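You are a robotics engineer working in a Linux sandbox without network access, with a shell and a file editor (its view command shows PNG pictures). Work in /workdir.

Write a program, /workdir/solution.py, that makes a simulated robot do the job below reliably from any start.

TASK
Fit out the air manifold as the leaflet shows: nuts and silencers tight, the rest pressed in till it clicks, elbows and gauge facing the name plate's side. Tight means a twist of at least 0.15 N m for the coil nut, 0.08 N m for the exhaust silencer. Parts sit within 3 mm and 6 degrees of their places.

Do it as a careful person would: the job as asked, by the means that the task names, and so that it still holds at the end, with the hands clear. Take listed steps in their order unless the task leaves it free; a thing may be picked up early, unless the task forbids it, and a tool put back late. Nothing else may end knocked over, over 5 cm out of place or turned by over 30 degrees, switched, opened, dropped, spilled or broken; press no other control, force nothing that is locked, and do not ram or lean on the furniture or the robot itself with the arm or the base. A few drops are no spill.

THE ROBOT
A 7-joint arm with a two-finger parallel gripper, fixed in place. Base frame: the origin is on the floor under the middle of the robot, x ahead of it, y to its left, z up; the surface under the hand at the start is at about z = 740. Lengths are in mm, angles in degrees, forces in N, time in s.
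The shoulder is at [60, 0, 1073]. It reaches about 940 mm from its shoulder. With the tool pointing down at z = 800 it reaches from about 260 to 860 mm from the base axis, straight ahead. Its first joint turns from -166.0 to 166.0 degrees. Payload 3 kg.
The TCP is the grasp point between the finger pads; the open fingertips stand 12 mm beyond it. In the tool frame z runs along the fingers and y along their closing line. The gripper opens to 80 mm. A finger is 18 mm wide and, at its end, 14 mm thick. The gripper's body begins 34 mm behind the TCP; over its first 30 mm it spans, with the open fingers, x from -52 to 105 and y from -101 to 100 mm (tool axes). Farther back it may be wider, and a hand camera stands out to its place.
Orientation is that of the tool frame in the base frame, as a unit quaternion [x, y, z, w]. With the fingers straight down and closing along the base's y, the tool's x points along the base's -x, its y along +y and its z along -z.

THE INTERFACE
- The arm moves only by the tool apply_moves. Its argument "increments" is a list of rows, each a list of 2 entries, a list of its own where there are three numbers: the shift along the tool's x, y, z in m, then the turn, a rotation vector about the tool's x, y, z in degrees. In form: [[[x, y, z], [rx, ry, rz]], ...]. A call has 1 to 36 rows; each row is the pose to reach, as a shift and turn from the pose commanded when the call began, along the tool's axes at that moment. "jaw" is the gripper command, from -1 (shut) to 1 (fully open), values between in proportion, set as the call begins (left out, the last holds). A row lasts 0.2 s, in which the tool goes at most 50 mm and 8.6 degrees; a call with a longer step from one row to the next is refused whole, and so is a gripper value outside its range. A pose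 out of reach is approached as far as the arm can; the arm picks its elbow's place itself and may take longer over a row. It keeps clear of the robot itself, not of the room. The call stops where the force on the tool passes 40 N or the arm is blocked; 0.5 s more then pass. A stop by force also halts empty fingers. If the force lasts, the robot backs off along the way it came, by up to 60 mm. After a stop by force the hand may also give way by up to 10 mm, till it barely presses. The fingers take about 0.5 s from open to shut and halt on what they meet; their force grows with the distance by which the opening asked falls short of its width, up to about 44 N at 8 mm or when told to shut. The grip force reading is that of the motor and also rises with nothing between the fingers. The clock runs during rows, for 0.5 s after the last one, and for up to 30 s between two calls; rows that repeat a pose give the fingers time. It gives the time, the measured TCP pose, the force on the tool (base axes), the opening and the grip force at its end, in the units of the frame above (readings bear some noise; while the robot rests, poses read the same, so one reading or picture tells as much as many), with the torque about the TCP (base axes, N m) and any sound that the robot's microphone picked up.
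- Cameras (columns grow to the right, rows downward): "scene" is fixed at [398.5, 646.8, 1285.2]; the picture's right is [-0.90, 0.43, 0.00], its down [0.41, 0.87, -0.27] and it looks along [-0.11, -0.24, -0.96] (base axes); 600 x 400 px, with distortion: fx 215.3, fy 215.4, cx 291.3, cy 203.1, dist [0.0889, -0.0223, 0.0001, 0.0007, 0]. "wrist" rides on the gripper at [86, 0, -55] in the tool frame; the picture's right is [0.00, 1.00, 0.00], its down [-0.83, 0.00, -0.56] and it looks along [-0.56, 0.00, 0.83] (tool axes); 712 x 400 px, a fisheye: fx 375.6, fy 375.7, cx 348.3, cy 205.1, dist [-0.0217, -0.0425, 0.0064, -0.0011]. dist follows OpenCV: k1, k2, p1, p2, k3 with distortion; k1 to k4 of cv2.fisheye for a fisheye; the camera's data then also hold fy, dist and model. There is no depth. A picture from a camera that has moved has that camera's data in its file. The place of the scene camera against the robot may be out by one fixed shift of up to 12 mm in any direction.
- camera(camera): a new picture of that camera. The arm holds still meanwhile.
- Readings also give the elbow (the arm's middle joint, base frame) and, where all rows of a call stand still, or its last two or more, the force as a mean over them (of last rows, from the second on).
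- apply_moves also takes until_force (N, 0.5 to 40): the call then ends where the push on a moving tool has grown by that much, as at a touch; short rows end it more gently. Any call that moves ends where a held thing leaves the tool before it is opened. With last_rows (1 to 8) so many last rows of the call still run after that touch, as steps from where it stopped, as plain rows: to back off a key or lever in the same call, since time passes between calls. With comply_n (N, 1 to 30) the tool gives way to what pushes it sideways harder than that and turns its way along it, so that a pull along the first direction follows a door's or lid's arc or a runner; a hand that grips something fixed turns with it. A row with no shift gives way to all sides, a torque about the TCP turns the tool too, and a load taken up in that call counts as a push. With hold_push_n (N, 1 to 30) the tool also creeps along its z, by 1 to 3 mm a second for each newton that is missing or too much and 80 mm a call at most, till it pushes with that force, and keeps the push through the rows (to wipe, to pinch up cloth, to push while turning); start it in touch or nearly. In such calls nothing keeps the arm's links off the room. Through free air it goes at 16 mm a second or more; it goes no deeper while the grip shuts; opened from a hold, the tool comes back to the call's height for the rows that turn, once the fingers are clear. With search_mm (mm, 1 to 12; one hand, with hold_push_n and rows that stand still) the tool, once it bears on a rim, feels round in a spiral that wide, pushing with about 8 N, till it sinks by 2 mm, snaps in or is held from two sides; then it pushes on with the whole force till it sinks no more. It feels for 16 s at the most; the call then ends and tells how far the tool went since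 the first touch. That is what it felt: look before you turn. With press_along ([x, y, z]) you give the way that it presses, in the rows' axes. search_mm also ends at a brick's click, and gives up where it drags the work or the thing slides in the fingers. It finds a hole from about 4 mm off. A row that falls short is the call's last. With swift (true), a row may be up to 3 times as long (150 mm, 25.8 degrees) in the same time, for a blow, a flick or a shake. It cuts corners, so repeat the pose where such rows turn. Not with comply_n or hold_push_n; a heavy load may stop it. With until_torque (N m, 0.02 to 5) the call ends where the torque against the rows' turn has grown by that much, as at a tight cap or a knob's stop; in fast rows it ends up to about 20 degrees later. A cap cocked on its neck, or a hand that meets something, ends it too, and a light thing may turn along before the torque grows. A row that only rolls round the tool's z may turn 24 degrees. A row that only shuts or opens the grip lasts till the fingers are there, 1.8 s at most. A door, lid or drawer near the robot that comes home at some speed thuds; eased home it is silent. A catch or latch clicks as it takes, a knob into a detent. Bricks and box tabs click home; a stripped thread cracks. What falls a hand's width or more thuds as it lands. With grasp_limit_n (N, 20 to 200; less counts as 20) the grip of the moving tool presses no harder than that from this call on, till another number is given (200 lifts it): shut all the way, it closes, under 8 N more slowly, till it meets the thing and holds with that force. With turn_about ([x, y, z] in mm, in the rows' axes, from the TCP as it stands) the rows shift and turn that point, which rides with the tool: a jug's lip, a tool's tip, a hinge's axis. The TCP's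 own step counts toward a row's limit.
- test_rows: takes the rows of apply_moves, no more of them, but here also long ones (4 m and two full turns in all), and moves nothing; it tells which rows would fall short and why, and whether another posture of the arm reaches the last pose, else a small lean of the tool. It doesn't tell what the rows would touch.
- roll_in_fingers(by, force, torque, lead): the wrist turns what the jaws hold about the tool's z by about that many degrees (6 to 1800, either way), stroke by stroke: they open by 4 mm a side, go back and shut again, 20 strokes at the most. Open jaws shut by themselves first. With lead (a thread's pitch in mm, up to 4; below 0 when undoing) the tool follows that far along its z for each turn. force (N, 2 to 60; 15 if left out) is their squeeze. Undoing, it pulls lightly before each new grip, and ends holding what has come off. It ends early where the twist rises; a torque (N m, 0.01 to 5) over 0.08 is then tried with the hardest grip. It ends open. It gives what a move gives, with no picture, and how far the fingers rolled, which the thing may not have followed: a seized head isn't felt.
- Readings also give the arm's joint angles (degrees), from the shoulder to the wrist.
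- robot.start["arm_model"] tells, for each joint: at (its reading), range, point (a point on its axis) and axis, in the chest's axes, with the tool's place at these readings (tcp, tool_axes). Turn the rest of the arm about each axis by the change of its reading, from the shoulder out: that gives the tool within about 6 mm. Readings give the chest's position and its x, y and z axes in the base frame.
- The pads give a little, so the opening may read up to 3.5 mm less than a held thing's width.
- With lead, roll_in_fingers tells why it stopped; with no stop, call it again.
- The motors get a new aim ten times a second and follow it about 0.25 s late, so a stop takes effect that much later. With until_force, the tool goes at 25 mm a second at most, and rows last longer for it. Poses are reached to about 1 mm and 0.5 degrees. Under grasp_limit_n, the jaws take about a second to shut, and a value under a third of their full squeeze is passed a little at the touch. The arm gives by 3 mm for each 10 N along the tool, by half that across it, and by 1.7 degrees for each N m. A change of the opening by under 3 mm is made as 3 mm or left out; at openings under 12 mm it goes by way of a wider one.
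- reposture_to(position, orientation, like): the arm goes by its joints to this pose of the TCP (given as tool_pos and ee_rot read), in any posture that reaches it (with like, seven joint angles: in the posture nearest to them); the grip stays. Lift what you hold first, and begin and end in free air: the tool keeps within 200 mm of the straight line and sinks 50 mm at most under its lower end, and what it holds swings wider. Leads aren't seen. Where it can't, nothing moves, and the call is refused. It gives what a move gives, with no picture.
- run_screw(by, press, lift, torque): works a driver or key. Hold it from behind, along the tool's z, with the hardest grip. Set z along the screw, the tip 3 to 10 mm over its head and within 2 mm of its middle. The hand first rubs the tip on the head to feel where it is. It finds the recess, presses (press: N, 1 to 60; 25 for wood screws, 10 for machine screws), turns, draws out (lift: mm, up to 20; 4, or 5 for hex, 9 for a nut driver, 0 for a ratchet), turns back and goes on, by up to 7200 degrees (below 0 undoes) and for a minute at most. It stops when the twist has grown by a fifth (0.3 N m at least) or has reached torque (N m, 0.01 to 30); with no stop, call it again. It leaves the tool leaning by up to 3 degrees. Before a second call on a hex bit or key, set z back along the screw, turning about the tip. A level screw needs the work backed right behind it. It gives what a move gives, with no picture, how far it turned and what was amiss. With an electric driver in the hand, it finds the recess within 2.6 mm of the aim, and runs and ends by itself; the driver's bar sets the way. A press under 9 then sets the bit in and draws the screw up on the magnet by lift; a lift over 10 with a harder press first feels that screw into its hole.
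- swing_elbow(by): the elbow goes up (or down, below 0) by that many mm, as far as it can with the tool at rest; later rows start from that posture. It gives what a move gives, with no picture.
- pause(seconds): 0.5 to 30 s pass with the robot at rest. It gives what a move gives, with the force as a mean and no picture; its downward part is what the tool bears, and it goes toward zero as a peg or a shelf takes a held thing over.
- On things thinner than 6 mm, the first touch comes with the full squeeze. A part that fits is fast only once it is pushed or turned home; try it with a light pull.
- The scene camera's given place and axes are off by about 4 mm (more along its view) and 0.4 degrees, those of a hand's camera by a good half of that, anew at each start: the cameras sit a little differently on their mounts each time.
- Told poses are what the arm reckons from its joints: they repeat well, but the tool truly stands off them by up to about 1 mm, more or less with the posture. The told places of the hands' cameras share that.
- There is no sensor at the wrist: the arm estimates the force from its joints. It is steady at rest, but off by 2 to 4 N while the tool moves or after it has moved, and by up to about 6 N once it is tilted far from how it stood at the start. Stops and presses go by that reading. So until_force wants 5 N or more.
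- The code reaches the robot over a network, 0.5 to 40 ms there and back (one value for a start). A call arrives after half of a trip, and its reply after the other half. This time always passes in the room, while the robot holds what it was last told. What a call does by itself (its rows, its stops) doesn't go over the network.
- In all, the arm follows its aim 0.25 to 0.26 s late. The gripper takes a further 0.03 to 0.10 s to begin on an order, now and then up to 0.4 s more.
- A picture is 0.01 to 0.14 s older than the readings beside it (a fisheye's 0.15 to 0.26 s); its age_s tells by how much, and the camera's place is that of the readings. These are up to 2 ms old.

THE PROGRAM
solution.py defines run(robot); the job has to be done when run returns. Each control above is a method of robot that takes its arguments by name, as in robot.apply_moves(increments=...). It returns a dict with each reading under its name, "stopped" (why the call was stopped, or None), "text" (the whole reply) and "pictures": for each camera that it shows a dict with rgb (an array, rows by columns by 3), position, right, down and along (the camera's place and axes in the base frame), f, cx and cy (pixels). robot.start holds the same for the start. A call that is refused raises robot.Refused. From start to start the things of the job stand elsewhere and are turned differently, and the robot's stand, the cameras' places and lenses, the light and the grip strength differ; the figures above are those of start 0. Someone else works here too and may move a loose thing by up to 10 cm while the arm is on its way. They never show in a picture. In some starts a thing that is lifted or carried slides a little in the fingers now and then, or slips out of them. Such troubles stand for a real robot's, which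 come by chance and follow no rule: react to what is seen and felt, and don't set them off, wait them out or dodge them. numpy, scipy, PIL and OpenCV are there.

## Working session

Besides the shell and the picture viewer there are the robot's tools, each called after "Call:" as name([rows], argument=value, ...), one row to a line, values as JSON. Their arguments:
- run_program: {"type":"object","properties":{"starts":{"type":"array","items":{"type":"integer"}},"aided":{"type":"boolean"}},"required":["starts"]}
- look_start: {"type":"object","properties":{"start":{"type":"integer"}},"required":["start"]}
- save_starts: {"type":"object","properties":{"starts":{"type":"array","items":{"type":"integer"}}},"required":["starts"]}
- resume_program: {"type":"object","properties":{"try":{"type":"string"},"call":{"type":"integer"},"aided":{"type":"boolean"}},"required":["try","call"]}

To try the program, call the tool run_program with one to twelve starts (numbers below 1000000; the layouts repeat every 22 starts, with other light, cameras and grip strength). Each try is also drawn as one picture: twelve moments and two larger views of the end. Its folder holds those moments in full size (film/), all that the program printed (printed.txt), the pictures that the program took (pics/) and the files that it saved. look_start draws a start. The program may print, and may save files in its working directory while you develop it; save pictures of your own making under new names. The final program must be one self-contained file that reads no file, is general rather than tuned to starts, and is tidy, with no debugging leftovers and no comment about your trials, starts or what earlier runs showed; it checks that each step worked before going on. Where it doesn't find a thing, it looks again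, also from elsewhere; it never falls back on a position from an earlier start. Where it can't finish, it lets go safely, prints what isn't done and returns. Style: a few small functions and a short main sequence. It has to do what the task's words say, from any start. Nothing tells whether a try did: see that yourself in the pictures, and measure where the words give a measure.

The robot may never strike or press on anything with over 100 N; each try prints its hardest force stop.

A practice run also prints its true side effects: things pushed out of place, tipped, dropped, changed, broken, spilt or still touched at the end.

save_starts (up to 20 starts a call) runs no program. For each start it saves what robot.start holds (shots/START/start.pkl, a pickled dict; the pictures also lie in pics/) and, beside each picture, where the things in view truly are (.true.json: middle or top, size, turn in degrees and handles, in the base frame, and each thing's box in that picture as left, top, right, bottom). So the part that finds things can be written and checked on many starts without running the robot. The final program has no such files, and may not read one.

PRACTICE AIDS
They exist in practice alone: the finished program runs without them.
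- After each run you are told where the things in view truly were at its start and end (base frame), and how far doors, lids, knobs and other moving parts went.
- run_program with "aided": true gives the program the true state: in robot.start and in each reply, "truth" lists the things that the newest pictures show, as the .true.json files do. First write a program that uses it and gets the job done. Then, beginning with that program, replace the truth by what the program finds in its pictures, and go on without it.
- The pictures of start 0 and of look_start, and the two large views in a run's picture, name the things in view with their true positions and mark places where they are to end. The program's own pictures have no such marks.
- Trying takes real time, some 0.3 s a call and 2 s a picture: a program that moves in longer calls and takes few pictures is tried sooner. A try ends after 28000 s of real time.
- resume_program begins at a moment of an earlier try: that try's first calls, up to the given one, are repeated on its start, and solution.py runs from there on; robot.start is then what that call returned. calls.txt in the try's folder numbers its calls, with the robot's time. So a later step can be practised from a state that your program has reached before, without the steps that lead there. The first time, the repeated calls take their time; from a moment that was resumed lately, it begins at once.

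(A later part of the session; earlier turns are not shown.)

```bash
cd /workdir/dev && cat src/b_shapes.py src/e_arm.py
```

```text
# ---------------------------------------------------------------- shapes

class Solid:
    """A convex piece of one colour, with points spread along its edges."""

    def __init__(self, colour, corners, at=np.eye(4), step=1.0):
        self.colour, self.corners = colour, carry(at, corners)
        self.centre = (self.corners.min(0) + self.corners.max(0)) / 2
        self.radius = norm(self.corners - self.centre, axis=1).max()
        hull = ConvexHull(self.corners)
        self.planes = np.unique(hull.equations.round(4), axis=0)
        samples = []
        for i, (facet, others) in enumerate(zip(hull.simplices, hull.neighbors)):
            for k, j in enumerate(others):
                n1, n2 = hull.equations[i, :3], hull.equations[j, :3]
                if i < j and n1 @ n2 < 0.999:
                    a, b = self.corners[np.delete(facet, k)]
                    count = max(1, round(norm(b - a) / step))
                    samples += [(a + (b - a) * (s + 0.5) / count, unit(b - a), n1, n2) for s in range(count)]
        self.edges = np.array(samples)

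    def depth(self, eye, rays):
        """How far each ray runs till it meets the solid."""
        slope = rays @ self.planes[:, :3].T
        t = -(self.planes[:, :3] @ eye + self.planes[:, 3]) / np.where(slope == 0, 1e-12, slope)
        enter, leave = np.where(slope < 0, t, 0).max(1), np.where(slope >= 0, t, np.inf).min(1)
        return np.where(enter < leave, enter, np.inf)


def rod(colour, *rings, sides=20, at=np.eye(4)):
    """A round or many-sided bar along z; each ring is (z, width)."""
    a = np.arange(sides) * 2 * np.pi / sides
    return Solid(colour, [(w / 2 * np.cos(t), w / 2 * np.sin(t), z) for z, w in rings for t in a], at)


def box(colour, xs, ys, zs, bevel=(0, 0, 0), at=np.eye(4), step=1.0):
    corners = np.array([(x, y, z) for x in xs for y in ys for z in zs], float)
    inward = np.sign(corners.mean(0) - corners) * bevel
    cut = [corners + inward * (1 - np.eye(3)[k]) for k in range(3) if bevel[k]]
    return Solid(colour, np.vstack(cut or [corners]), at, step)


def disc(colour, width, x, y, z, at=np.eye(4)):
    return rod(colour, (z - 0.1, width), (z + 0.05, width), at=at @ shift(x, y))


def stem(colour):
    return rod(colour, (-14, 6), (-13.2, 7.6), (0, 7.6))


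@dataclass(eq=False)
class Thing:
    name: str
    solids: list
    pose: np.ndarray
    blur: float = 0.0  # the distance from which a loose part was made out; infinite if a thing may have been moved
    doubts: int = 0  # how often it has been made out differently
    host: "Thing" = None  # the rack or the block in whose hole the hand has put it

    def corners(self):
        return carry(self.pose, np.vstack([s.corners for s in self.solids]))

    def centre(self):
        corners = np.vstack([s.corners for s in self.solids])
        return carry(self.pose, (corners.min(0) + corners.max(0)) / 2)

    def at(self, T):
        return replace(self, pose=T)

    def joined(self, parts):
        return replace(self, solids=self.solids + [Solid(s.colour, s.corners, inv(self.pose) @ part.pose)
                                                   for part in parts for s in part.solids])


# ---------------------------------------------------------------- the things of the job

COUNTS = Counter(silencer=2, coil=3, nut=3, plug=3, elbow=3, cap=3, gauge=1)

# A part's z points up from its shoulder when it is fitted; its -y then faces the name plate's side.
FRONT = turn(X, 90)
SHAPES = {
    "silencer": [rod("bronze", (9, 15), (25.5, 15), (28, 10)),
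                 rod("brass", (0, 19.5), (9, 19.5), sides=6, at=turn(Z, 30)), rod("brass", (-5, 9.2), (0, 9.2))],
    "coil": [box("black", (-14, 14), (-15, 15), (0, 32), (2.5, 2.5, 0)), box("black", (-14, 14), (17, 45), (0, 14)),
             disc("black", 11.3, 0, 0, 32), box("black", (-7.2, 7.2), (23.8, 38.2), (13.9, 14.05)),
             box("white", (-9, 9), (-15.05, -14.9), (11, 23))],
    "nut": [rod("brass", (0, 22.6), (12, 22.6), sides=28), disc("brass", 8, 0, 0, 12)],
    "plug": [box("grey", (-13, 13), (-11.9, 13), (0, 26.2), (1.8, 1.8, 1.8)),
             box("black", (-5.9, 5.9), (-5.9, 5.9), (-7.5, 0)),
             rod("black", (-18.7, 14), (-13, 14), sides=8, at=shift(z=13.5) @ FRONT @ turn(Z, 22.5)),
             disc("brass", 6, 0, -3.9, 26.6)],
    "elbow": [rod("white", (0, 14), (22, 14), (24, 10)), rod("white", (0, 13.6), (20, 13.6), at=shift(z=16) @ FRONT),
              rod("blue", (20, 12), (23, 12), at=shift(z=16) @ FRONT), stem("black")],
    "cap": [rod("red", (0, 14), (15, 14), (16, 12)), stem("red")],
    "gauge": [rod("black", (-10, 38.5), (-9, 40.5), (9, 40.5), (10, 38.5), sides=32, at=shift(z=33) @ FRONT),
              disc("white", 38, 0, 0, 10, at=shift(z=33) @ FRONT),
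              disc("gloss", 38, 0, 0, 10, at=shift(z=33) @ inv(FRONT)),
              box("brass", (-6.8, 6.8), (-6.8, 6.8), (0, 14)), stem("brass")],
}

# The ways in which a part can rest on a flat top, the usual and the rare ones, by which of its sides is then down.
SIDES = [(1, 0, 0), (-1, 0, 0)]
RESTS = {
    "silencer": ([(1, 0, 0.06)], [-Z, Z]),
    "coil": ([-Z], SIDES + [-Y, Z, (0, 5, 8.5)]),
    "nut": ([-Z], [X]),
    "plug": (SIDES, [-Y, Y, -Z, Z, (0, 8, -7), (0, 7, 8), (8, 7, 0), (-8, 7, 0),
                     (3, 7, 3), (-3, 7, 3), (3, 7, -3), (-3, 7, -3)]),
    "elbow": (SIDES, [-Z, Z, Y]),
    "cap": ([X], [-Z, Z]),
    "gauge": ([-Y, Y], [(x, 0, z) for z in (-2, 0, 2.5, 6, 15) for x in (5, -5)] + [Z]),
}

# The block and the racks have their origin in the middle of their top.
PORTS = [(x, -26) for x in range(-80, 81, 32)] + [(-117, 0)]
EXHAUSTS = [(117, 23), (117, -23)]
STEMS = [(0, 14), (-64, 14), (64, 14)]
STEM_HOLES = [(x, y) for x in (-85, -35, 15) for y in (-34, 8)] + [(75, 30)]
THREAD_HOLES = [(-60, 48), (75, -34)]
PEG_HOLES = [(-62, 0), (0, 0), (62, 0)]
TABLE_TOP, LEAFLET_SLOPE = 740.0, turn(X, 62)
SCENERY = {
    "table": [box("table", (-600, 600), (-350, 350), (-0.2, 0), step=8)],
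    "leaflet": [box("hidden", (-210, 210), (0, 297), (-0.2, 0), at=LEAFLET_SLOPE, step=6)],
    "leaflet's room": [Solid("hidden", [(x, *at) for x in (-213, 213) for at in ((-3, 0), (138, 265), (240, 0))],
                             step=500)],
    "block": [box("blue", (-134, 134), (-42, 42), (-30, 0), step=3),
              box("grey", (-150, 150), (-50, 50), (-34, -30), step=6),
              box("white", (-55, 55), (-42.3, -42), (-23, -8.5), step=6)]
             + [disc("brass", 15, *at, 0) for at in PORTS] + [disc("black", 8.9, *at, 0.1) for at in PORTS]
             + [disc("black", 10.3, *at, 0) for at in EXHAUSTS]
             + [rod("grey", *rings, at=shift(*at))
                for at in STEMS for rings in (((0, 10), (30, 10)), ((30, 8), (41, 8)))],
    "rack": [box("wood", (-110, 110), (-65, 65), (-20, 0), step=3)]
            + [disc("black", 8.4, *at, 0) for at in STEM_HOLES] + [disc("black", 10.2, *at, 0) for at in THREAD_HOLES],
    "plug rack": [box("wood", (-95, 95), (-25, 25), (-16, 0), step=3)]
                 + [disc("black", 17.4, *at, 0) for at in PEG_HOLES],
}


# ---------------------------------------------------------------- the arm

SHOULDER = np.array([60.0, 0.0, 1073.0])
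UPPER, FORE = np.array([82.5, 0.0, 316.0]), np.array([-82.5, 0.0, 384.0])
WRIST_OFFSET, TOOL_LENGTH = 88.0, 207.0
MAST, MAST_ROOM = np.array([-145.0, 185.0]), 135  # the mast on the robot's stand, and how far the forearm keeps off it
LIMITS = np.array([[-164, 164], [-99, 99], [-164, 164], [22, 174], [-164, 164], [-33, 179], [-209, 119]], float)


def links(q):
    """The poses of the forearm's end and of the tool at the joint angles q."""
    elbow = pose(SHOULDER) @ turn(Z, q[0]) @ turn(Y, q[1]) @ turn(Z, q[2]) @ pose(UPPER) @ turn(Y, q[3])
    wrist = elbow @ pose(FORE) @ turn(Z, q[4])
    return wrist, wrist @ turn(Y, q[5]) @ shift(-WRIST_OFFSET) @ turn(Z, q[6]) @ shift(z=TOOL_LENGTH)


def spun(vectors, axis, angles):
    """Each row of vectors turned about the y (1) or z (2) axis by its own angle in radians."""
    i, j = (axis + 1) % 3, (axis + 2) % 3
    out, c, s = np.array(vectors), np.cos(angles), np.sin(angles)
    out[..., i], out[..., j] = c * vectors[..., i] - s * vectors[..., j], s * vectors[..., i] + c * vectors[..., j]
    return out


def postures(tool):
    """All sets of joint angles that put the tool there clear of the mast, one for each degree of the last joint."""
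    q7 = np.radians(np.arange(*LIMITS[6]))
    axes = spun(np.repeat(tool[:3, None, :3], len(q7), 1), 2, q7)
    reach = tool[:3, 3] - TOOL_LENGTH * tool[:3, 2] - SHOULDER + WRIST_OFFSET * axes[..., 0].T
    bend = ((reach ** 2).sum(1) - UPPER @ UPPER - FORE @ FORE) / (2 * norm(UPPER) * norm(FORE))
    q4 = np.radians(angle_between(UPPER, FORE)) + np.arccos(np.clip(bend, -1, 1))
    in_forearm = spun(np.tile(UPPER, (len(q7), 1)), 1, -q4) + FORE
    in_wrist = np.einsum("ni,inj->nj", reach, axes)
    sine = -in_wrist[:, 1] / in_forearm[:, 0]
    ok = np.tile(np.flatnonzero((abs(bend) < 1) & (abs(sine) < 1)), 2)
    q4, q7, q5 = q4[ok], q7[ok], np.arcsin(sine[ok])
    q5[len(ok) // 2:] = np.pi - q5[len(ok) // 2:]
    q6 = np.arctan2(in_forearm[ok, 0] * np.cos(q5), in_forearm[ok, 2]) - np.arctan2(in_wrist[ok, 0], in_wrist[ok, 2])
    R = spun(spun(spun(axes[:, ok], 1, q6), 2, q5), 1, q4)
    q = np.degrees([np.arctan2(R[1, :, 2], R[0, :, 2]), np.arccos(np.clip(R[2, :, 2], -1, 1)),
                    np.arctan2(R[2, :, 1], -R[2, :, 0]), q4, q5, q6, q7]).T
    forearm = SHOULDER + np.linspace((R @ UPPER).T, reach[ok], 7)
    q = q[norm(forearm[..., :2] - MAST, axis=2).min(0) > MAST_ROOM]
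    q = np.vstack([q, q * (1, -1, 1, 1, 1, 1, 1) + (180, 0, 180, 0, 0, 0, 0)])
    q[:, :6] = wrapped(q[:, :6])
    return q[joint_room(q).min(1) > 3]


def joint_room(q):
    return np.minimum(q - LIMITS[:, 0], LIMITS[:, 1] - q)


def strain(q):
    """How awkward a posture is: near a joint's end, or with the elbow swung aside."""
    return 3 * np.exp(-joint_room(q) / 10).sum(-1) + (q[..., 2] / 40) ** 2 + (q[..., 4] / 120) ** 2


def posture(tool, near=None):
    """The easiest posture for a tool pose, or the one nearest to `near`; None if it is out of reach."""
    q = postures(tool)
    q = q[abs(q[:, 2]) < 75]
    if not len(q):
        return None
    return q[np.argmin(strain(q) + (0 if near is None else (((q - near) / 15) ** 2).sum(1)))]


def hand_pose(place, azimuth, lean=0.0):
    """Fingers down with the camera looking towards `azimuth`; a positive lean lowers the camera."""
    return pose(place) @ turn(Z, azimuth) @ turn(Y, 180 - lean)


class Trouble(Exception):
    """A step that did not work out."""


class Slip(Trouble):
    """A part that has left the fingers."""


class Arm:
    """The robot's controls, in terms of poses. `tool` is the measured pose, `aim` the commanded one."""

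    def __init__(self, robot):
        self.robot, self.heard = robot, ""
        self.held = None  # a part, with its pose in the tool's frame
        self.note(robot.start)

    def note(self, reply, aim=None):
        self.tool = pose(reply["tool_pos"], Rotation.from_quat(reply["ee_rot"]).as_matrix())
        followed = aim is not None and not reply.get("stopped") and norm(twist_between(aim, self.tool)) < 2.5
        self.aim = aim if followed else self.tool
        self.joints, self.gap = np.array(reply["joint angles"]), reply["finger_gap"]
        self.heard += "".join(line for line in reply.get("text", "").splitlines() if line.startswith("heard"))
        if self.held and self.gap < 4:
            raise Slip(f"the {self.held.name} slipped out of the fingers")
        return reply

    def follow(self, stations, **options):
        """Goes through these poses, a row each."""
        rows = [twist_between(np.eye(4), inv(self.aim) @ T) for T in stations]
        return self.robot.apply_moves(increments=[[(r[:3] / 1000).tolist(), r[3:].tolist()] for r in rows], **options)

    def move(self, goal, step=30.0, still=0, **options):
        """Goes straight to a pose; tells whether it got there."""
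        twist = twist_between(self.aim, goal)
        count = min(int(max(norm(twist[:3]) / step, norm(twist[3:]) / 8)) + 1, 36 - still)
        stations = [nudged(self.aim, twist * (k + 1) / count) for k in range(count)] + [goal] * still
        reply = self.note(self.follow(stations, **options), goal)
        return not reply["stopped"] and "out of reach" not in reply["text"]

    def swing(self, joints):
        """Goes to a posture by the joints, in stages that stay close to the even way there; tells whether it could."""
        count = int(abs((joints - self.joints) / (60, 60, 60, 60, 80, 80, 170)).max()) + 1
        return all(self.reposture(q) for q in np.linspace(self.joints, joints, count + 1)[1:])

    def reposture(self, joints, splits=2):
        """One stage of a swing; if the robot finds no way, it is tried in halves."""
        T = links(joints)[1]
        try:
            reply = self.robot.reposture_to(position=T[:3, 3].tolist(), like=joints.tolist(),
                                            orientation=Rotation.from_matrix(T[:3, :3]).as_quat().tolist())
        except self.robot.Refused:
            return splits > 0 and all(self.reposture(q, splits - 1) for q in ((self.joints + joints) / 2, joints))
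        if self.note(reply, T)["stopped"]:
            raise Trouble("the arm was stopped on its way")
        return True

    def grip(self, opening):
        self.move(self.aim, jaw=min(opening, 80) / 40 - 1)

    def push(self, force, wiggle=False, **options):
        """Presses straight down, giving way to what has led the tool aside; a wiggle works a part past an edge."""
        middle = pose(np.r_[self.tool[:2, 3], self.aim[2, 3]], self.aim[:3, :3])
        circles = [np.r_[np.cos(a), np.sin(a), 0, np.cos(a), np.sin(a), np.sin(0.7 * a)] * min(1.4, 3 - a / 5.5)
                   for a in np.arange(0, 16.5, 0.75) if wiggle]
        stations = [self.aim] * 8 if "search_mm" in options else [nudged(middle, by) for by in circles] + [middle] * 8
        self.note(self.follow(stations, hold_push_n=force, press_along=(-self.aim[2, :3]).tolist(), **options), middle)

    def picture(self):
        self.note(self.robot.pause(seconds=0.5), self.aim)
        return self.robot.camera(camera="wrist")["pictures"]["wrist"]
```

```bash
cd /workdir/dev && cat src/f_room.py src/h_bench.py
```

```text
# ---------------------------------------------------------------- keeping clear

def spaced(a, b, step):
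    return np.linspace(a, b, int(np.abs(np.subtract(b, a)).max() / step) + 2)


def shell(step, *levels):
    """Points (x, y, z, radius) over a piece of the hand; each level is a rectangle (z, x0, x1, y0, y1)."""
    return np.array([(x, y, z, 0) for a, b in zip(levels, levels[1:]) for z, x0, x1, y0, y1 in spaced(a, b, step)
                     for x in spaced(x0, x1, step) for y in spaced(y0, y1, step)
                     if z == levels[0][0] or x in (x0, x1) or y in (y0, y1)])


FINGER_POINTS = shell(5, (12, -9, 9, 0, 14.5), (-6, -9, 9, 0, 16.5), (-21, -10, 10, 5, 26), (-34, -10, 10, 10, 26))
HAND_POINTS = np.vstack([shell(8, (-34, -17, 17, -102, 102), (-55, -25, 25, -102, 102), (-110, -25, 25, -102, 102)),
                         shell(8, (-47, -52, -25, -17, 17), (-85, -52, -25, -17, 17)),
                         shell(8, (-52, 75, 110, -16, 16), (-85, 25, 110, -16, 16)),
                         [(0, 0, z, 47) for z in range(-150, -291, -35)], [(0, -60, -150, 35)]])
ARM_POINTS = np.array([(0, 0, 0, 55), (0, -80, 0, 55)] + [(0, -80, z, 45) for z in (-60, -120, -180)]
                      + [(0, 0, z, 60) for z in (-240, -300, -384)], float)
FACES = np.array([turn(Z, a)[:3, 0] for a in range(0, 360, 30)] + [Z, LEAFLET_SLOPE[:3, 2]])
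SURROUNDINGS = [box("room", (-1500, 1500), (360, 1500), (-100, 1500), step=999),
                box("room", (-1500, -610), (-350, 360), (-100, 60), step=999),
                box("room", (610, 1500), (-350, 360), (-100, 60), step=999)]


class Room:
    """Things as upright prisms, so that whatever is clear of them can go straight up."""

    def __init__(self, things):
        planes, self.costs = [], {}
        for thing in things:
            level = thing.pose[:3, np.argmin(abs(thing.pose[2, :3]).round(1))]
            faces = FACES @ turn(Z, heading(level))[:3, :3].T
            planes += [np.c_[faces, -(carry(thing.pose, solid.corners) @ faces.T).max(0)]
                       for solid in thing.solids if np.ptp(solid.corners, axis=0).min() > 1]
        self.planes = np.array(planes)

    def distances(self, points):
        """For each prism that may be near, how far each of these points (x, y, z, radius) is from it."""
        low, high = (points[:, :3] - points[:, 3:]).min(0), (points[:, :3] + points[:, 3:]).max(0)
        normals, offsets = self.planes[..., :3], self.planes[..., 3]
        near = self.planes[(np.minimum(normals * low, normals * high).sum(2) + offsets).max(1) < 130]
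        return (near[..., :3] @ points[:, :3].T + near[..., 3:]).max(1) - points[:, 3]

    def gaps(self, joints, opening, load=None):
        """How far the arm in a posture stays from the table and from each thing near it."""
        wrist, tool = links(joints)
        finger = FINGER_POINTS + (0, opening / 2, 0, 0)
        carried = [] if load is None else [np.pad(load, ((0, 0), (0, 1)))]
        hand = np.vstack([HAND_POINTS, finger, finger * (1, -1, 1, 1), *carried])
        points = np.vstack([np.c_[carry(T, p[:, :3]), p[:, 3]] for T, p in ((tool, hand), (wrist, ARM_POINTS))])
        height = points[:, 2] - points[:, 3] - TABLE_TOP
        return np.r_[height.min(), self.distances(points).min(1)]

    def cost(self, tool, opening):
        """How awkward and how cramped a tool pose is; infinite if it can't be had."""
        key = (tool.round(2) + 0.0).tobytes(), opening
        if key not in self.costs:
            q = posture(tool)
            gaps = np.zeros(1) if q is None else self.gaps(q, opening)
            self.costs[key] = strain(q) + 6 * np.exp(-gaps / 3).sum() if gaps.min() > 1 else np.inf
        return self.costs[key]

    def admits(self, tool, opening):
        """Whether a tool pose can be had at all, however narrowly."""
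        q = posture(tool)
        return q is not None and self.gaps(q, opening).min() > 0.3

    def is_open(self, joints, opening, load=None, margin=15):
        """Whether the arm may swing through a posture: well off all things, and above any part lying unseen."""
        gaps = self.gaps(joints, opening, load)
        return gaps.min() > margin and gaps[0] > 23 + margin

    def open_above(self, joints, level, opening, load=None):
        """The lowest open posture with the tool straight above where it is at these joint angles, from a level on."""
        tool = links(joints)[1]
        for rise in np.arange(max(level - tool[2, 3], 0), 400, 10):
            q = joints if rise < 5 else posture(raised(tool, rise), joints)
            if q is not None and self.is_open(q, opening, load, 15 if rise < 5 else 20):
                return q
        raise Trouble("there is no room above the hand")

    def way(self, joints, goal, opening, load, wary):
        """Postures to swing through from above the arm's place to above another posture, as low as is safe.

        A wary way leads high and past a drawn-in posture."""
        for retract, level in product((True,), (890, 940)) if wary else product((False, True), (0, 850, 890, 940)):
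            ends = [self.open_above(q, level, opening, load) for q in (joints, goal)]
            homes = [np.r_[heading(links(q)[1][:3, 3] - SHOULDER), -12, 0, 141, 0, 51, q[6]] for q in ends]
            way = [ends[0], *(homes if retract else ()), ends[1]]
            if all(self.is_open(q, opening, load) for a, b in zip(way, way[1:]) for q in spaced(a, b, 2)):
                return way
        raise Trouble("there is no free way for the arm")


# ---------------------------------------------------------------- knowing the bench

SLABS = {"block": ((268, 84), 34), "rack": ((220, 130), 20), "plug rack": ((190, 50), 16)}
USUAL_TINT = (0.22, 0.055)


def sweep(arm, offset):
    """Pictures of the whole table from high up, along two arcs."""
    pictures = []
    arm.move(raised(arm.aim, max(980 - arm.aim[2, 3], 0)))
    for radius, lean, azimuths in ((400, -20, range(107, -54, -32)), (560, 0, range(-48, 109, 26))):
        for azimuth in np.add(azimuths, offset):
            tool = hand_pose(carry(pose(SHOULDER) @ turn(Z, azimuth), (radius, 0, 30)), azimuth, lean)
            arm.swing(posture(tool @ pose(-MOUNT[:3, 3])))
            pictures.append(arm.picture())
    return pictures


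def table_tint(views):
    """The table's tint in this light: the most common one near the usual, at the range where the table lies."""
    ring = np.array([carry(turn(Z, azimuth), (x, 0, TABLE_TOP))
                     for azimuth in range(-50, 111) for x in range(380, 640, 8)])
    seen = [sample(view.rgb, view.project(ring)[None])[0][view.shows(view.project(ring))] for view in views]
    return table_shade(np.vstack(seen), USUAL_TINT, (0.12, 0.1, 0.08, 0.06, 0.05, 0.04, 0.04, 0.04))[:2]


def find_table(views):
    """The table, with its y pointing away from the robot, and the room that the leaflet takes on it."""
    table, sheet = (Thing(name, SCENERY[name], np.eye(4)) for name in ("table", "leaflet"))
    table.pose = find_slab(views, table, (1200, 700), TABLE_TOP, [])
    table.pose = table.pose @ turn(Z, 180 * (table.pose[:2, 1] @ table.pose[:2, 3] < 0))
    table.pose, _ = fit(views, table, [], (20, 20, 0.01, 0.01, 0.01, 2), (12, 8, 5, 3))
    sheet.pose = find_leaflet(views, table)
    sheet.pose, agreement = fit(views, sheet, [], (10, 10, 0.01, 0.01, 0.01, 3), (8, 5, 3))
    if agreement < 0.1:
        raise Trouble("the leaflet was not found")
    return {"table": table, "leaflet": replace(sheet, solids=SCENERY["leaflet's room"])}


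def find_fixture(views, name, scenery):
    """The rough pose of the block or a rack, by its colour."""
    slab, (size, height) = Thing(name, SCENERY[name], np.eye(4)), SLABS[name]
    others = [thing for thing in scenery.values() if thing.name not in (name, "table")]
    return find_slab(views, slab, size, TABLE_TOP + height, others, scenery["table"])


def fit_fixture(views, slab, rough, others, fix=None):
    """The exact pose of the block or a rack; it keeps its way round unless its holes tell otherwise."""
    same = 180 * (rough[:, 0] @ slab.pose[:, 0] < 0)
    kept, turned = (fit(views, slab.at(rough @ turn(Z, yaw)), others, (5, 5, 0.01, 0.01, 0.01, 3), (16, 10, 5, 3, 2),
                        fix=fix) for yaw in (same, same + 180))
    T, agreement = turned if turned[1] > kept[1] + 0.04 else kept
    if agreement < 0.3:
        raise Trouble(f"the {slab.name} was not found")
    return T


class Bench:
    """What is known of the things on the table, and the ways to look at them and to move among them."""

    def __init__(self, arm):
        self.arm, self.fix, self.tint = arm, np.eye(4), None
        self.scenery, self.fitted, self.loose = {}, [], []
        self.spots = self.doubt = None  # places on the table, and how badly each needs a look
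        self.chance = np.random.default_rng(0)

    def things(self, but=None):
        """All that is known, leaving out one thing and what stands in its holes."""
        known = [*self.scenery.values(), *self.fitted, *self.loose]
        return [thing for thing in known if not but or but not in (thing, thing.host)]

    def room(self, but=None):
        return Room(self.things(but) + [Thing("room", SURROUNDINGS, self.scenery["table"].pose)])

    def travel(self, goal, opening=None):
        """Lifts the hand clear, sets the jaws, swings it over and lowers it to a pose."""
        arm, room, joints, wary = self.arm, self.room(), posture(goal), False
        if joints is None:
            raise Trouble("a place is out of reach")
        for _ in range(8):
            way = room.way(arm.joints, joints, opening or arm.gap, arm.held and arm.held.corners(), wary)
            if way[0] is not arm.joints:
                self.go_straight(raised(arm.aim, links(way[0])[1][2, 3] - arm.aim[2, 3]), step=20)
                continue
            if opening and abs(opening - arm.gap) > 3:
                arm.grip(opening)
            if all(arm.swing(q) for q in way[1:]):
                return self.go_straight(goal, step=10, until_force=10)
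            wary = True
        raise Trouble("the arm could not be swung over")

    def go_straight(self, goal, **options):
        if norm(twist_between(self.arm.aim, goal)) > 1 and not self.arm.move(goal, **options):
            raise Trouble("the hand met something")

    def look(self):
        return View(self.arm.picture(), self.arm.gap, self.fix, self.tint)

    def look_down_at(self, place, distance=200, azimuth=None, slant=4):
        """A picture of a place from above, if wished with the camera looking towards an azimuth and at a slant."""
        room, options = self.room(), []
        for az, lean, far in product(range(0, 360, 20), (-34, -20, -5, 10), (0, 50, 100)):
            tool = hand_pose(place, az, lean) @ pose(-MOUNT[:3, 3] - (distance + far) * MOUNT[:3, 2])
            wish = 0 if azimuth is None else (wrapped(az - azimuth) / 30) ** 2
            q = posture(tool)
            if q is not None:
                options.append((strain(q) + wish + ((lean + 34 - slant) / 25) ** 2 + far / 25, tool, q))
        for _, tool, q in sorted(options, key=first):
            if room.is_open(q, 80, margin=22):
                self.travel(tool, 80)
                return self.look()
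        raise Trouble("a place can't be looked at")

    def survey(self, offset):
        """Finds the scenery and the parts."""
        pictures = sweep(self.arm, offset)
        self.tint = table_tint([View(picture, self.arm.gap, self.fix, USUAL_TINT) for picture in pictures])
        views = [View(picture, self.arm.gap, self.fix, self.tint) for picture in pictures]
        self.scenery = find_table(views)
        for name in SLABS:
            self.scenery[name] = Thing(name, SCENERY[name], find_fixture(views, name, self.scenery))
        views = self.calibrate(views)
        views = [self.locate("rack"), self.locate("plug rack")] + views
        spots = carry(self.scenery["table"].pose, list(product(range(-560, 561, 35), range(-315, 316, 35), [10])))
        free = self.room().distances(np.pad(spots + 40 * Z, ((0, 0), (0, 1)))).min(0) > 0
        self.spots = spots[free & (norm(spots - SHOULDER, axis=1) < 1020)]
        self.doubt = np.ones(len(self.spots))
        for view in views:
            self.take_stock(view)
        self.search(12)

    def calibrate(self, views):
        """Looks at the block from all sides, and fits both its pose and the camera's seat; gives all views so far."""
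        block = self.scenery["block"]
        close = [self.look_down_at(carry(block.pose, (x, 0, 0)), 170, heading(block.pose[:, 0]) + yaw)
                 for x, yaw in ((-60, 0), (0, 90), (60, 180), (0, 270))]
        block.pose = fit_fixture(close, block, find_fixture(close, "block", self.scenery), self.things(block), self.fix)
        block.pose, _ = fit(close + views, block, self.things(block), (3, 3, 0.3, 0.02, 0.02, 1), (12, 6, 3, 2, 2),
                            fix=self.fix)
        self.fix = inv(close[0].told) @ close[0].camera
        return close + views

    def locate(self, name):
        """Fits the pose of a rack or the block in a picture from above, which it gives."""
        slab = self.scenery[name]
        view = self.look_down_at(slab.pose[:3, 3], 230)
        rough = find_fixture([view], name, self.scenery)
        self.shift_fixture(slab, fit_fixture([view], slab.joined(self.riders(slab)), rough, self.things(slab)))
        slab.blur = 0
        return view

    def riders(self, slab):
        return [part for part in self.fitted + self.loose if part.host is slab]

    def shift_fixture(self, slab, T):
        for part in self.riders(slab):
            part.pose = T @ inv(slab.pose) @ part.pose
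        slab.pose = T

    def suspect(self, place):
        """Notes that a part may lie unseen about a place."""
        self.doubt += 3 * np.exp(-(norm((self.spots - place)[:, :2], axis=1) / 130) ** 2)

    def take_stock(self, view, target=None):
        """Brings the loose parts up to date with a picture: drops those that are gone, adds new and clearer ones."""
        for part in list(self.loose):
            gain, share = presence(view, part, self.things(part))
            blur = blur_of(view, part, share)
            if part is target or share > 0.6 and (blur < 0.8 * part.blur or blur < 450 and gain < 0.4):
                self.loose.remove(part)
                floor = part.centre()
                floor[2] = max(floor[2] - trace(floor, self.scenery.values(), -Z)[0], TABLE_TOP)
                self.loose += filter(None, [make_out(view, floor, self.things(), part)])
                if part not in self.loose:
                    self.suspect(floor)
        self.loose += find_parts(view, self.things())
        ranges = norm(self.spots - view.eye, axis=1)
        seen = view.shows(view.project(self.spots))
        seen &= view.trace(self.things(), (self.spots - view.eye) / ranges[:, None])[0] > ranges - 45
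        self.doubt[seen] = np.minimum(self.doubt, (ranges / 550) ** 2)[seen]

    def missing(self):
        return COUNTS - Counter(part.name for part in self.fitted + self.loose)

    def search(self, looks):
        """Looks where a look is most needed, till all the parts are known."""
        for _ in range(looks):
            if not self.missing():
                return
            nearness = np.exp(-(norm(self.spots[:, None] - self.spots, axis=2) / 70) ** 2)
            k = np.argmax(nearness @ self.doubt ** 2)
            self.doubt = self.doubt * (1 - 0.8 * nearness[k]) + 0.02
            self.take_stock(self.look_down_at(self.spots[k], 230, self.chance.uniform(0, 360)))
```

```bash
cd /workdir/dev && cat src/d_parts.py; cat /tmp/t3.py; cat t_plan.py; cat res.sh; cat debug.py
```

```text
# ---------------------------------------------------------------- finding the parts

SHARP = 260  # from within this distance a part is made out well enough to plan on


def resting(kind, down, yaw, place):
    """A part that rests with a side down and its middle over a place."""
    axis = np.cross(down, -Z)
    tipped = turn(unit(axis) if axis.any() else X, angle_between(np.array(down), -Z))
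    part = Thing(kind, SHAPES[kind], turn(Z, yaw) @ tipped)
    return part.at(pose(place - np.r_[part.centre()[:2], part.corners()[:, 2].min()]) @ part.pose)


def blobs(view, others):
    """Patches of the parts' colours that nothing known explains: the area, and the place on the floor beneath."""
    pixels = view.pixels(2)
    rays, alike = view.rays(pixels), view.likeness(pixels)
    depth, colour = view.trace([thing for thing in others if thing.name in SCENERY], rays)
    bare = np.isinf(view.trace([thing for thing in others if thing.name in SHAPES], rays)[0])
    depth, rim = np.minimum(depth, 2000), np.ones((5, 5))
    usable = cv2.erode(np.uint8(view.shows(pixels) & bare & (colour < len(COLOURS)) & (depth < 520)), rim) > 0
    expected = np.max([alike[k] * cv2.dilate(np.uint8(colour == k), rim) for k in range(len(COLOURS))], 0)
    for name in ("black", "white", "grey", "brass", "bronze", "red"):
        _, labels = cv2.connectedComponents(np.uint8(usable & (alike[NAMES.index(name)] - expected > 0.3)))
        areas = np.bincount(labels.ravel(), (depth.ravel() * 2 / view.focal[0]) ** 2)
        for k in np.flatnonzero(areas[1:] > 90) + 1:
            blob = labels == k
            floor, ray = view.eye[2] + np.median(depth[blob] * rays[blob, 2]), rays[blob].mean(0)
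            if ray[2] < -0.35:
                yield areas[k], np.r_[(view.eye + ray * (floor + 12 - view.eye[2]) / ray[2])[:2], floor]


def guesses(patch, place, wanted):
    """The likeliest parts and ways of resting near a place, by their colours alone, each with a weight."""
    found = []
    for kind, (usual, rare) in RESTS.items():
        odds = 1.0 if kind in wanted else 0.7
        for weight, rest in [(odds, rest) for rest in usual] + [(0.9 * odds, rest) for rest in rare]:
            scores = np.array([patch.match(resting(kind, rest, yaw, place), 16)[0] for yaw in range(0, 360, 30)])
            peaks = np.flatnonzero((scores >= np.roll(scores, 1)) & (scores >= np.roll(scores, -1)))
            found += [(scores[k] * weight, weight, kind, rest, 30 * k) for k in peaks[np.argsort(-scores[peaks])][:4]]
    for _, weight, kind, rest, yaw in sorted(found, key=first, reverse=True)[:14]:
        finer = (patch.match(resting(kind, rest, yaw + by, place), 16) for by in range(-18, 19, 6))
        yield weight, max(finer, key=first)[1]


def wrong_face(view, gauge):
    """Whether a gauge turns its other face to the camera: the dial bears print, the back may shine but is blank."""
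    towards, steps = unit(carry(inv(gauge.pose), view.eye) - 33 * Z)[1], np.arange(-11, 12.0)
    face = np.stack(np.broadcast_arrays(steps, 10 * np.sign(towards), 33 + steps[:, None]), -1)
    pixels = view.project(carry(gauge.pose, face))
    grey = sample(view.rgb, pixels).mean(-1)
    printed = np.median(abs(grey - cv2.GaussianBlur(grey, (0, 0), 2.5))) > 2.2
    return view.shows(pixels).all() and abs(towards) > 0.4 and printed == (towards > 0)


def blur_of(view, part, share):
    return max(norm(part.centre() - view.eye), 200) / max(share, 0.01) ** 2


def make_out(view, place, others, known=None):
    """The part near a place that colours and edges bear out best, if any; a part known to be there counts for more."""
    patch, verdicts = Patch(view, place + 12 * Z, 50, others), []
    trusted = known and np.isfinite(known.blur)
    favoured = [(1 + 50 / max(known.blur, 200) + known.doubts ** 2 / 8, known)] if trusted else []
    wanted = COUNTS - Counter(thing.name for thing in others if thing.host and thing.host.name == "block")
    for weight, part in [*favoured, *guesses(patch, place, wanted)]:
        spread = (1, 1, 2, 2, 2, 6) if part.host else (2, 2, 0.01, 0.01, 0.01, 6)
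        T, agreement = fit([view], part, others, spread, (6, 4, 2, 2))
        gain, share, area = patch.presence(part.at(T))
        edges = len(outline(view, part.at(T), others)[0]) * (agreement - 0.3)
        if part.name == "gauge" and wrong_face(view, part.at(T)):
            weight /= 2
        borne_out = share > 0.5 and (gain + agreement > 0.45 if part is known else gain > 0.35)
        verdicts.append((weight * (gain * area + 8 * edges), part, T, share, borne_out))
    _, part, T, share, borne_out = max(verdicts, key=first)
    if not borne_out:
        return None
    part.doubts = known.doubts + (part is not known) * (known.blur < SHARP) if known else 0
    part.pose, part.blur = T, min(part.blur if part is known else np.inf, blur_of(view, part, share))
    return part


def find_parts(view, others):
    """The parts that a picture shows beside the things already known."""
    parts = []
    for _, place in sorted(blobs(view, others), key=first, reverse=True):
        if np.isinf(view.trace(parts, unit(place + 12 * Z - view.eye))[0]):
            parts += filter(None, [make_out(view, place, others + parts)])
    return parts


import sys; sys.path.insert(0,'/workdir/dev')
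from lib import *
st=pickle.load(open('../runs/031_start130/final.pkl','rb'))
sc=things_of(st['scenery']); L=things_of(st['loose']); F=things_of(st['fitted'])
p=[p for p in L if p.name=='silencer'][0]
print(p.centre(),p.pose[:3,2],p.blur,'dist',norm(p.centre()-SHOULDER),'radial',unit((p.centre()-SHOULDER)[:2]),'in table',carry(inv(sc[0].pose),p.centre()),'nearest corner',norm(p.corners()-SHOULDER,axis=1).min())
print('max reach',norm(UPPER)+norm(FORE)+np.hypot(88,207))
from lib import *
def scene(l):
    run={12:'015_start56'}.get(l, f'015_start{44+l}' if l<11 else f'014_start{22+l}')
    st=pickle.load(open(f'../runs/{run}/'+('survey.pkl' if l in(8,) else 'final.pkl'),'rb'))
    b=Bench(None); b.scenery={t.name:t for t in things_of(st['scenery'])}; L=things_of(st['loose'])
    for k,n in COUNTS.items(): b.loose+=sorted([p for p in L if p.name==k],key=lambda p:p.blur)[:n]
    for p in b.loose: p.blur=min(p.blur,250)
    b.search=lambda *a:None
    return b,st
lean=lambda T:round(np.degrees(np.arcsin(-T[2,0])))
def simulate(l,verbose=False):
    b,st=scene(l); out=[]; t0=time.process_time(); tool,q=st['tool'],st['joints']; worst=0; n=0
    for kind,seat in STEPS:
        txt=kind[:3]+':'
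        for k in range(8):
            t1=time.process_time()
            try: m=next_move(b,kind,seat,0)
            except Trouble as e: txt+='FAIL'; break
            worst=max(worst,time.process_time()-t1); n+=1
            if m.part.name!=kind: txt+='<'+m.part.name+'>'
            S,G=m.source@m.grasp,m.goal@m.grasp
            txt+=f'{m.host.name[0]}({m.cost:.0f})' if m.cost>9 or verbose else m.host.name[0]
            if verbose: print(kind,m.part.centre(),m.host.name,m.goal[:3,3],lean(S),lean(G),m.width,round(m.cost,1))
            try:
                room=b.room(); A=room.open_above(posture(S),S[2,3]+35,m.width+40)
                w=room.way(q,A,m.width+40,None,False); txt+='*'*(len(w)>2)
                b.loose.remove(m.part); load=m.part.at(inv(m.grasp)).corners()
                w=b.room().way(posture(S),posture(raised(G,20)),m.width,load,0); txt+='*'*(len(w)>2)
            except Trouble as e:
                txt+='[noway]'
                if m.part in b.loose: b.loose.remove(m.part)
            tool,q=G,posture(G)
            if m.host.name=='block': b.fitted.append(m.part.at(m.goal)); break
            g=m.goal if m.host.name!='table' else raised(m.goal,740-m.part.at(m.goal).corners()[:,2].min())
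            b.loose.append(replace(m.part,pose=g,blur=0 if m.host.name!='table' else 200))
        out.append(txt)
    print(l,' '.join(out),f'moves {n} cpu {time.process_time()-t0:.0f} worst {worst:.0f}',flush=True)
if __name__=='__main__':
    for l in sys.argv[1:]: simulate(int(l),len(sys.argv)==2)
# sh res.sh RUN PICTURE : a build that carries on from that picture (resume at call PICTURE-1)
cat > /tmp/x_go.py <<F


def run(robot):
    bench=restore(robot,'$1',$2)
    try:
        for kind, seat in STEPS[len(bench.fitted):${3:-99}]:
            fit_part(bench, kind, seat)
        if len(bench.fitted)==len(STEPS): check_dial(bench)
        print("The manifold is fitted out.")
    except (Trouble, robot.Refused) as trouble:
        print(f"Stopped: {trouble}.")
    finally:
        _pk.dump(_dump(bench),open('final.pkl','wb')); print('end t',_S['t'],'cpu',round(_time.process_time()),'calls',_S['calls'])
    withdraw(bench)
F
sh mk.sh x_restore.py /tmp/x_go.py


# ======== development logging ========
import pickle as _pk, time as _time
np.set_printoptions(precision=1,suppress=True,linewidth=220)
_S={'n':0,'t':0,'bench':None,'calls':0}
_note=Arm.note
def _log_note(self,reply,aim=None):
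    _S['t']=reply.get('t',0); _S['calls']+=1
    extra=[l for l in reply.get('text','').split('\n') if l.split(':')[0] not in ('t','tool_pos','ee_rot','force','ft_torque','finger_gap','finger_force','joint angles','elbow','chest position','chest axes','mean force')]
    if _S['calls']>1: _LOG.write('%d t%.1f %s %s F%s gap %.1f q7 %.0f %s\n'%(_S['calls']-1,_S['t'],_sys._getframe(1).f_code.co_name+'<'+_sys._getframe(2).f_code.co_name+'<'+_sys._getframe(3).f_code.co_name,reply['tool_pos'],reply['force'],reply['finger_gap'],reply['joint angles'][6],' | '.join(extra)[:300])); _LOG.flush()
    return _note(self,reply,aim)
import sys as _sys
_LOG=open('log.txt','w')
Arm.note=_log_note
_print=print
def print(*a,**k):
    _print(*a,**k); _LOG.write('## '+' '.join(map(str,a))+'\n'); _LOG.flush()
def log(*a): _LOG.write('## '+' '.join(map(str,a))+'\n'); _LOG.flush()
def _dump(b):
    d=lambda ts:[(t.name,t.pose,t.blur) for t in ts]
    return dict(scenery=d(b.scenery.values()),fitted=d(b.fitted),loose=d(b.loose),held=d([b.arm.held] if b.arm.held else []),fix=b.fix,tint=b.tint,gap=b.arm.gap,tool=b.arm.tool,joints=b.arm.joints,spots=b.spots,doubt=b.doubt)
def _picture(self):
    self.note(self.robot.pause(seconds=0.5), self.aim)
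    o=self.robot.camera(camera='wrist'); _S['calls']+=1; n=_S['calls']-1
    who=_sys._getframe(2).f_code.co_name
    _pk.dump(dict(who=who,truth=o.get('truth'),state=_dump(_S['bench']),cam={k:v for k,v in o['pictures']['wrist'].items() if k!='rgb'}),open('v%04d.pkl'%n,'wb'))
    log('picture',n,who)
    return o['pictures']['wrist']
Arm.picture=_picture
_init=Bench.__init__
def _binit(self,arm): _init(self,arm); _S['bench']=self
Bench.__init__=_binit
_survey=Bench.survey
def _bsurvey(self,*a):
    _survey(self,*a); print('survey',_S['t'],'cpu',round(_time.process_time()),'fix',twist_between(np.eye(4),self.fix),'parts',len(self.loose),{k:sum(p.name==k for p in self.loose) for k in COUNTS if sum(p.name==k for p in self.loose)!=COUNTS[k]})
    _pk.dump(_dump(self),open('survey.pkl','wb'))
Bench.survey=_bsurvey
_take=take
def take(bench,move):
    T=move.source@move.grasp; G=move.goal@move.grasp; lean=lambda T:round(np.degrees(np.arcsin(-T[2,0])))
    log('MOVE',move.part.name,move.part.centre(),'->',move.host.name,move.goal[:3,3],'w',move.width,'lean',lean(T),lean(G),'cost %.1f'%move.cost,'cpu',round(_time.process_time()))
    return _take(bench,move)
_fit=fit
def fit(views,thing,others,*a,**k):
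    r=_fit(views,thing,others,*a,**k); who=_sys._getframe(1).f_code.co_name
    if who in('sight','seat_part','calibrate','<genexpr>'):
        tw=twist_between(thing.pose,r[0]); R=views[0].tool[:3,:3]; log('  fit',who,thing.name,'tool axes',R.T@tw[:3],R.T@tw[3:],'agree %.2f'%r[1])
    return r


_presence=presence
def presence(view,thing,others):
    r=_presence(view,thing,others); who=_sys._getframe(1).f_code.co_name
    if who not in('take_stock',): log('  presence',who,thing.name,np.round(r,2).tolist())
    return r
_make_out=make_out
def make_out(view,place,others,known=None):
    before=known and known.pose; r=_make_out(view,place,others,known)
    if known and _sys._getframe(2).f_code.co_name!='survey' and (r is not known or _sys._getframe(2).f_code.co_name=='take'):
        log('  make_out',known.name,place,'->',('same',twist_between(before,r.pose)) if r is known else r and (r.name,r.centre(),r.pose[2,:3]))
    elif r and not known and _S['bench'].spots is not None and _sys._getframe(3).f_code.co_name!='survey': log('  found',r.name,r.centre(),r.pose[2,:3])
    return r
_run=run
def run(robot):
    try: _run(robot)
    finally:
        _pk.dump(_dump(_S['bench']),open('final.pkl','wb')); print('end t',_S['t'],'cpu',round(_time.process_time()),'calls',_S['calls'])
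class _Spy:
    def __init__(s,robot): s._r=robot
    def __getattr__(s,k): return getattr(s._r,k)
    def reposture_to(s,**k):
        q0=_S['bench'].arm.joints
        try: r=s._r.reposture_to(**k)
        except s._r.Refused as e:
            P=np.array([links(q)[1][:3,3] for q in np.linspace(q0,k['like'],21)])
            log('REFUSED',q0,'->',np.array(k['like']),P[0],P[-1],'dip %.0f'%(min(P[0,2],P[-1,2])-P[:,2].min()),'off %.0f'%norm(P-np.linspace(P[0],P[-1],21),axis=1).max(),str(e)[:400]); raise
        if abs(np.subtract(r["joint angles"],k["like"])).max()>8 and abs(k["like"][1])>4: log('POSTURE',q0,'->',np.array(k['like']),'got',np.array(r['joint angles']))
        return r
_ainit=Arm.__init__
Arm.__init__=lambda self,robot:_ainit(self,_Spy(robot))
```

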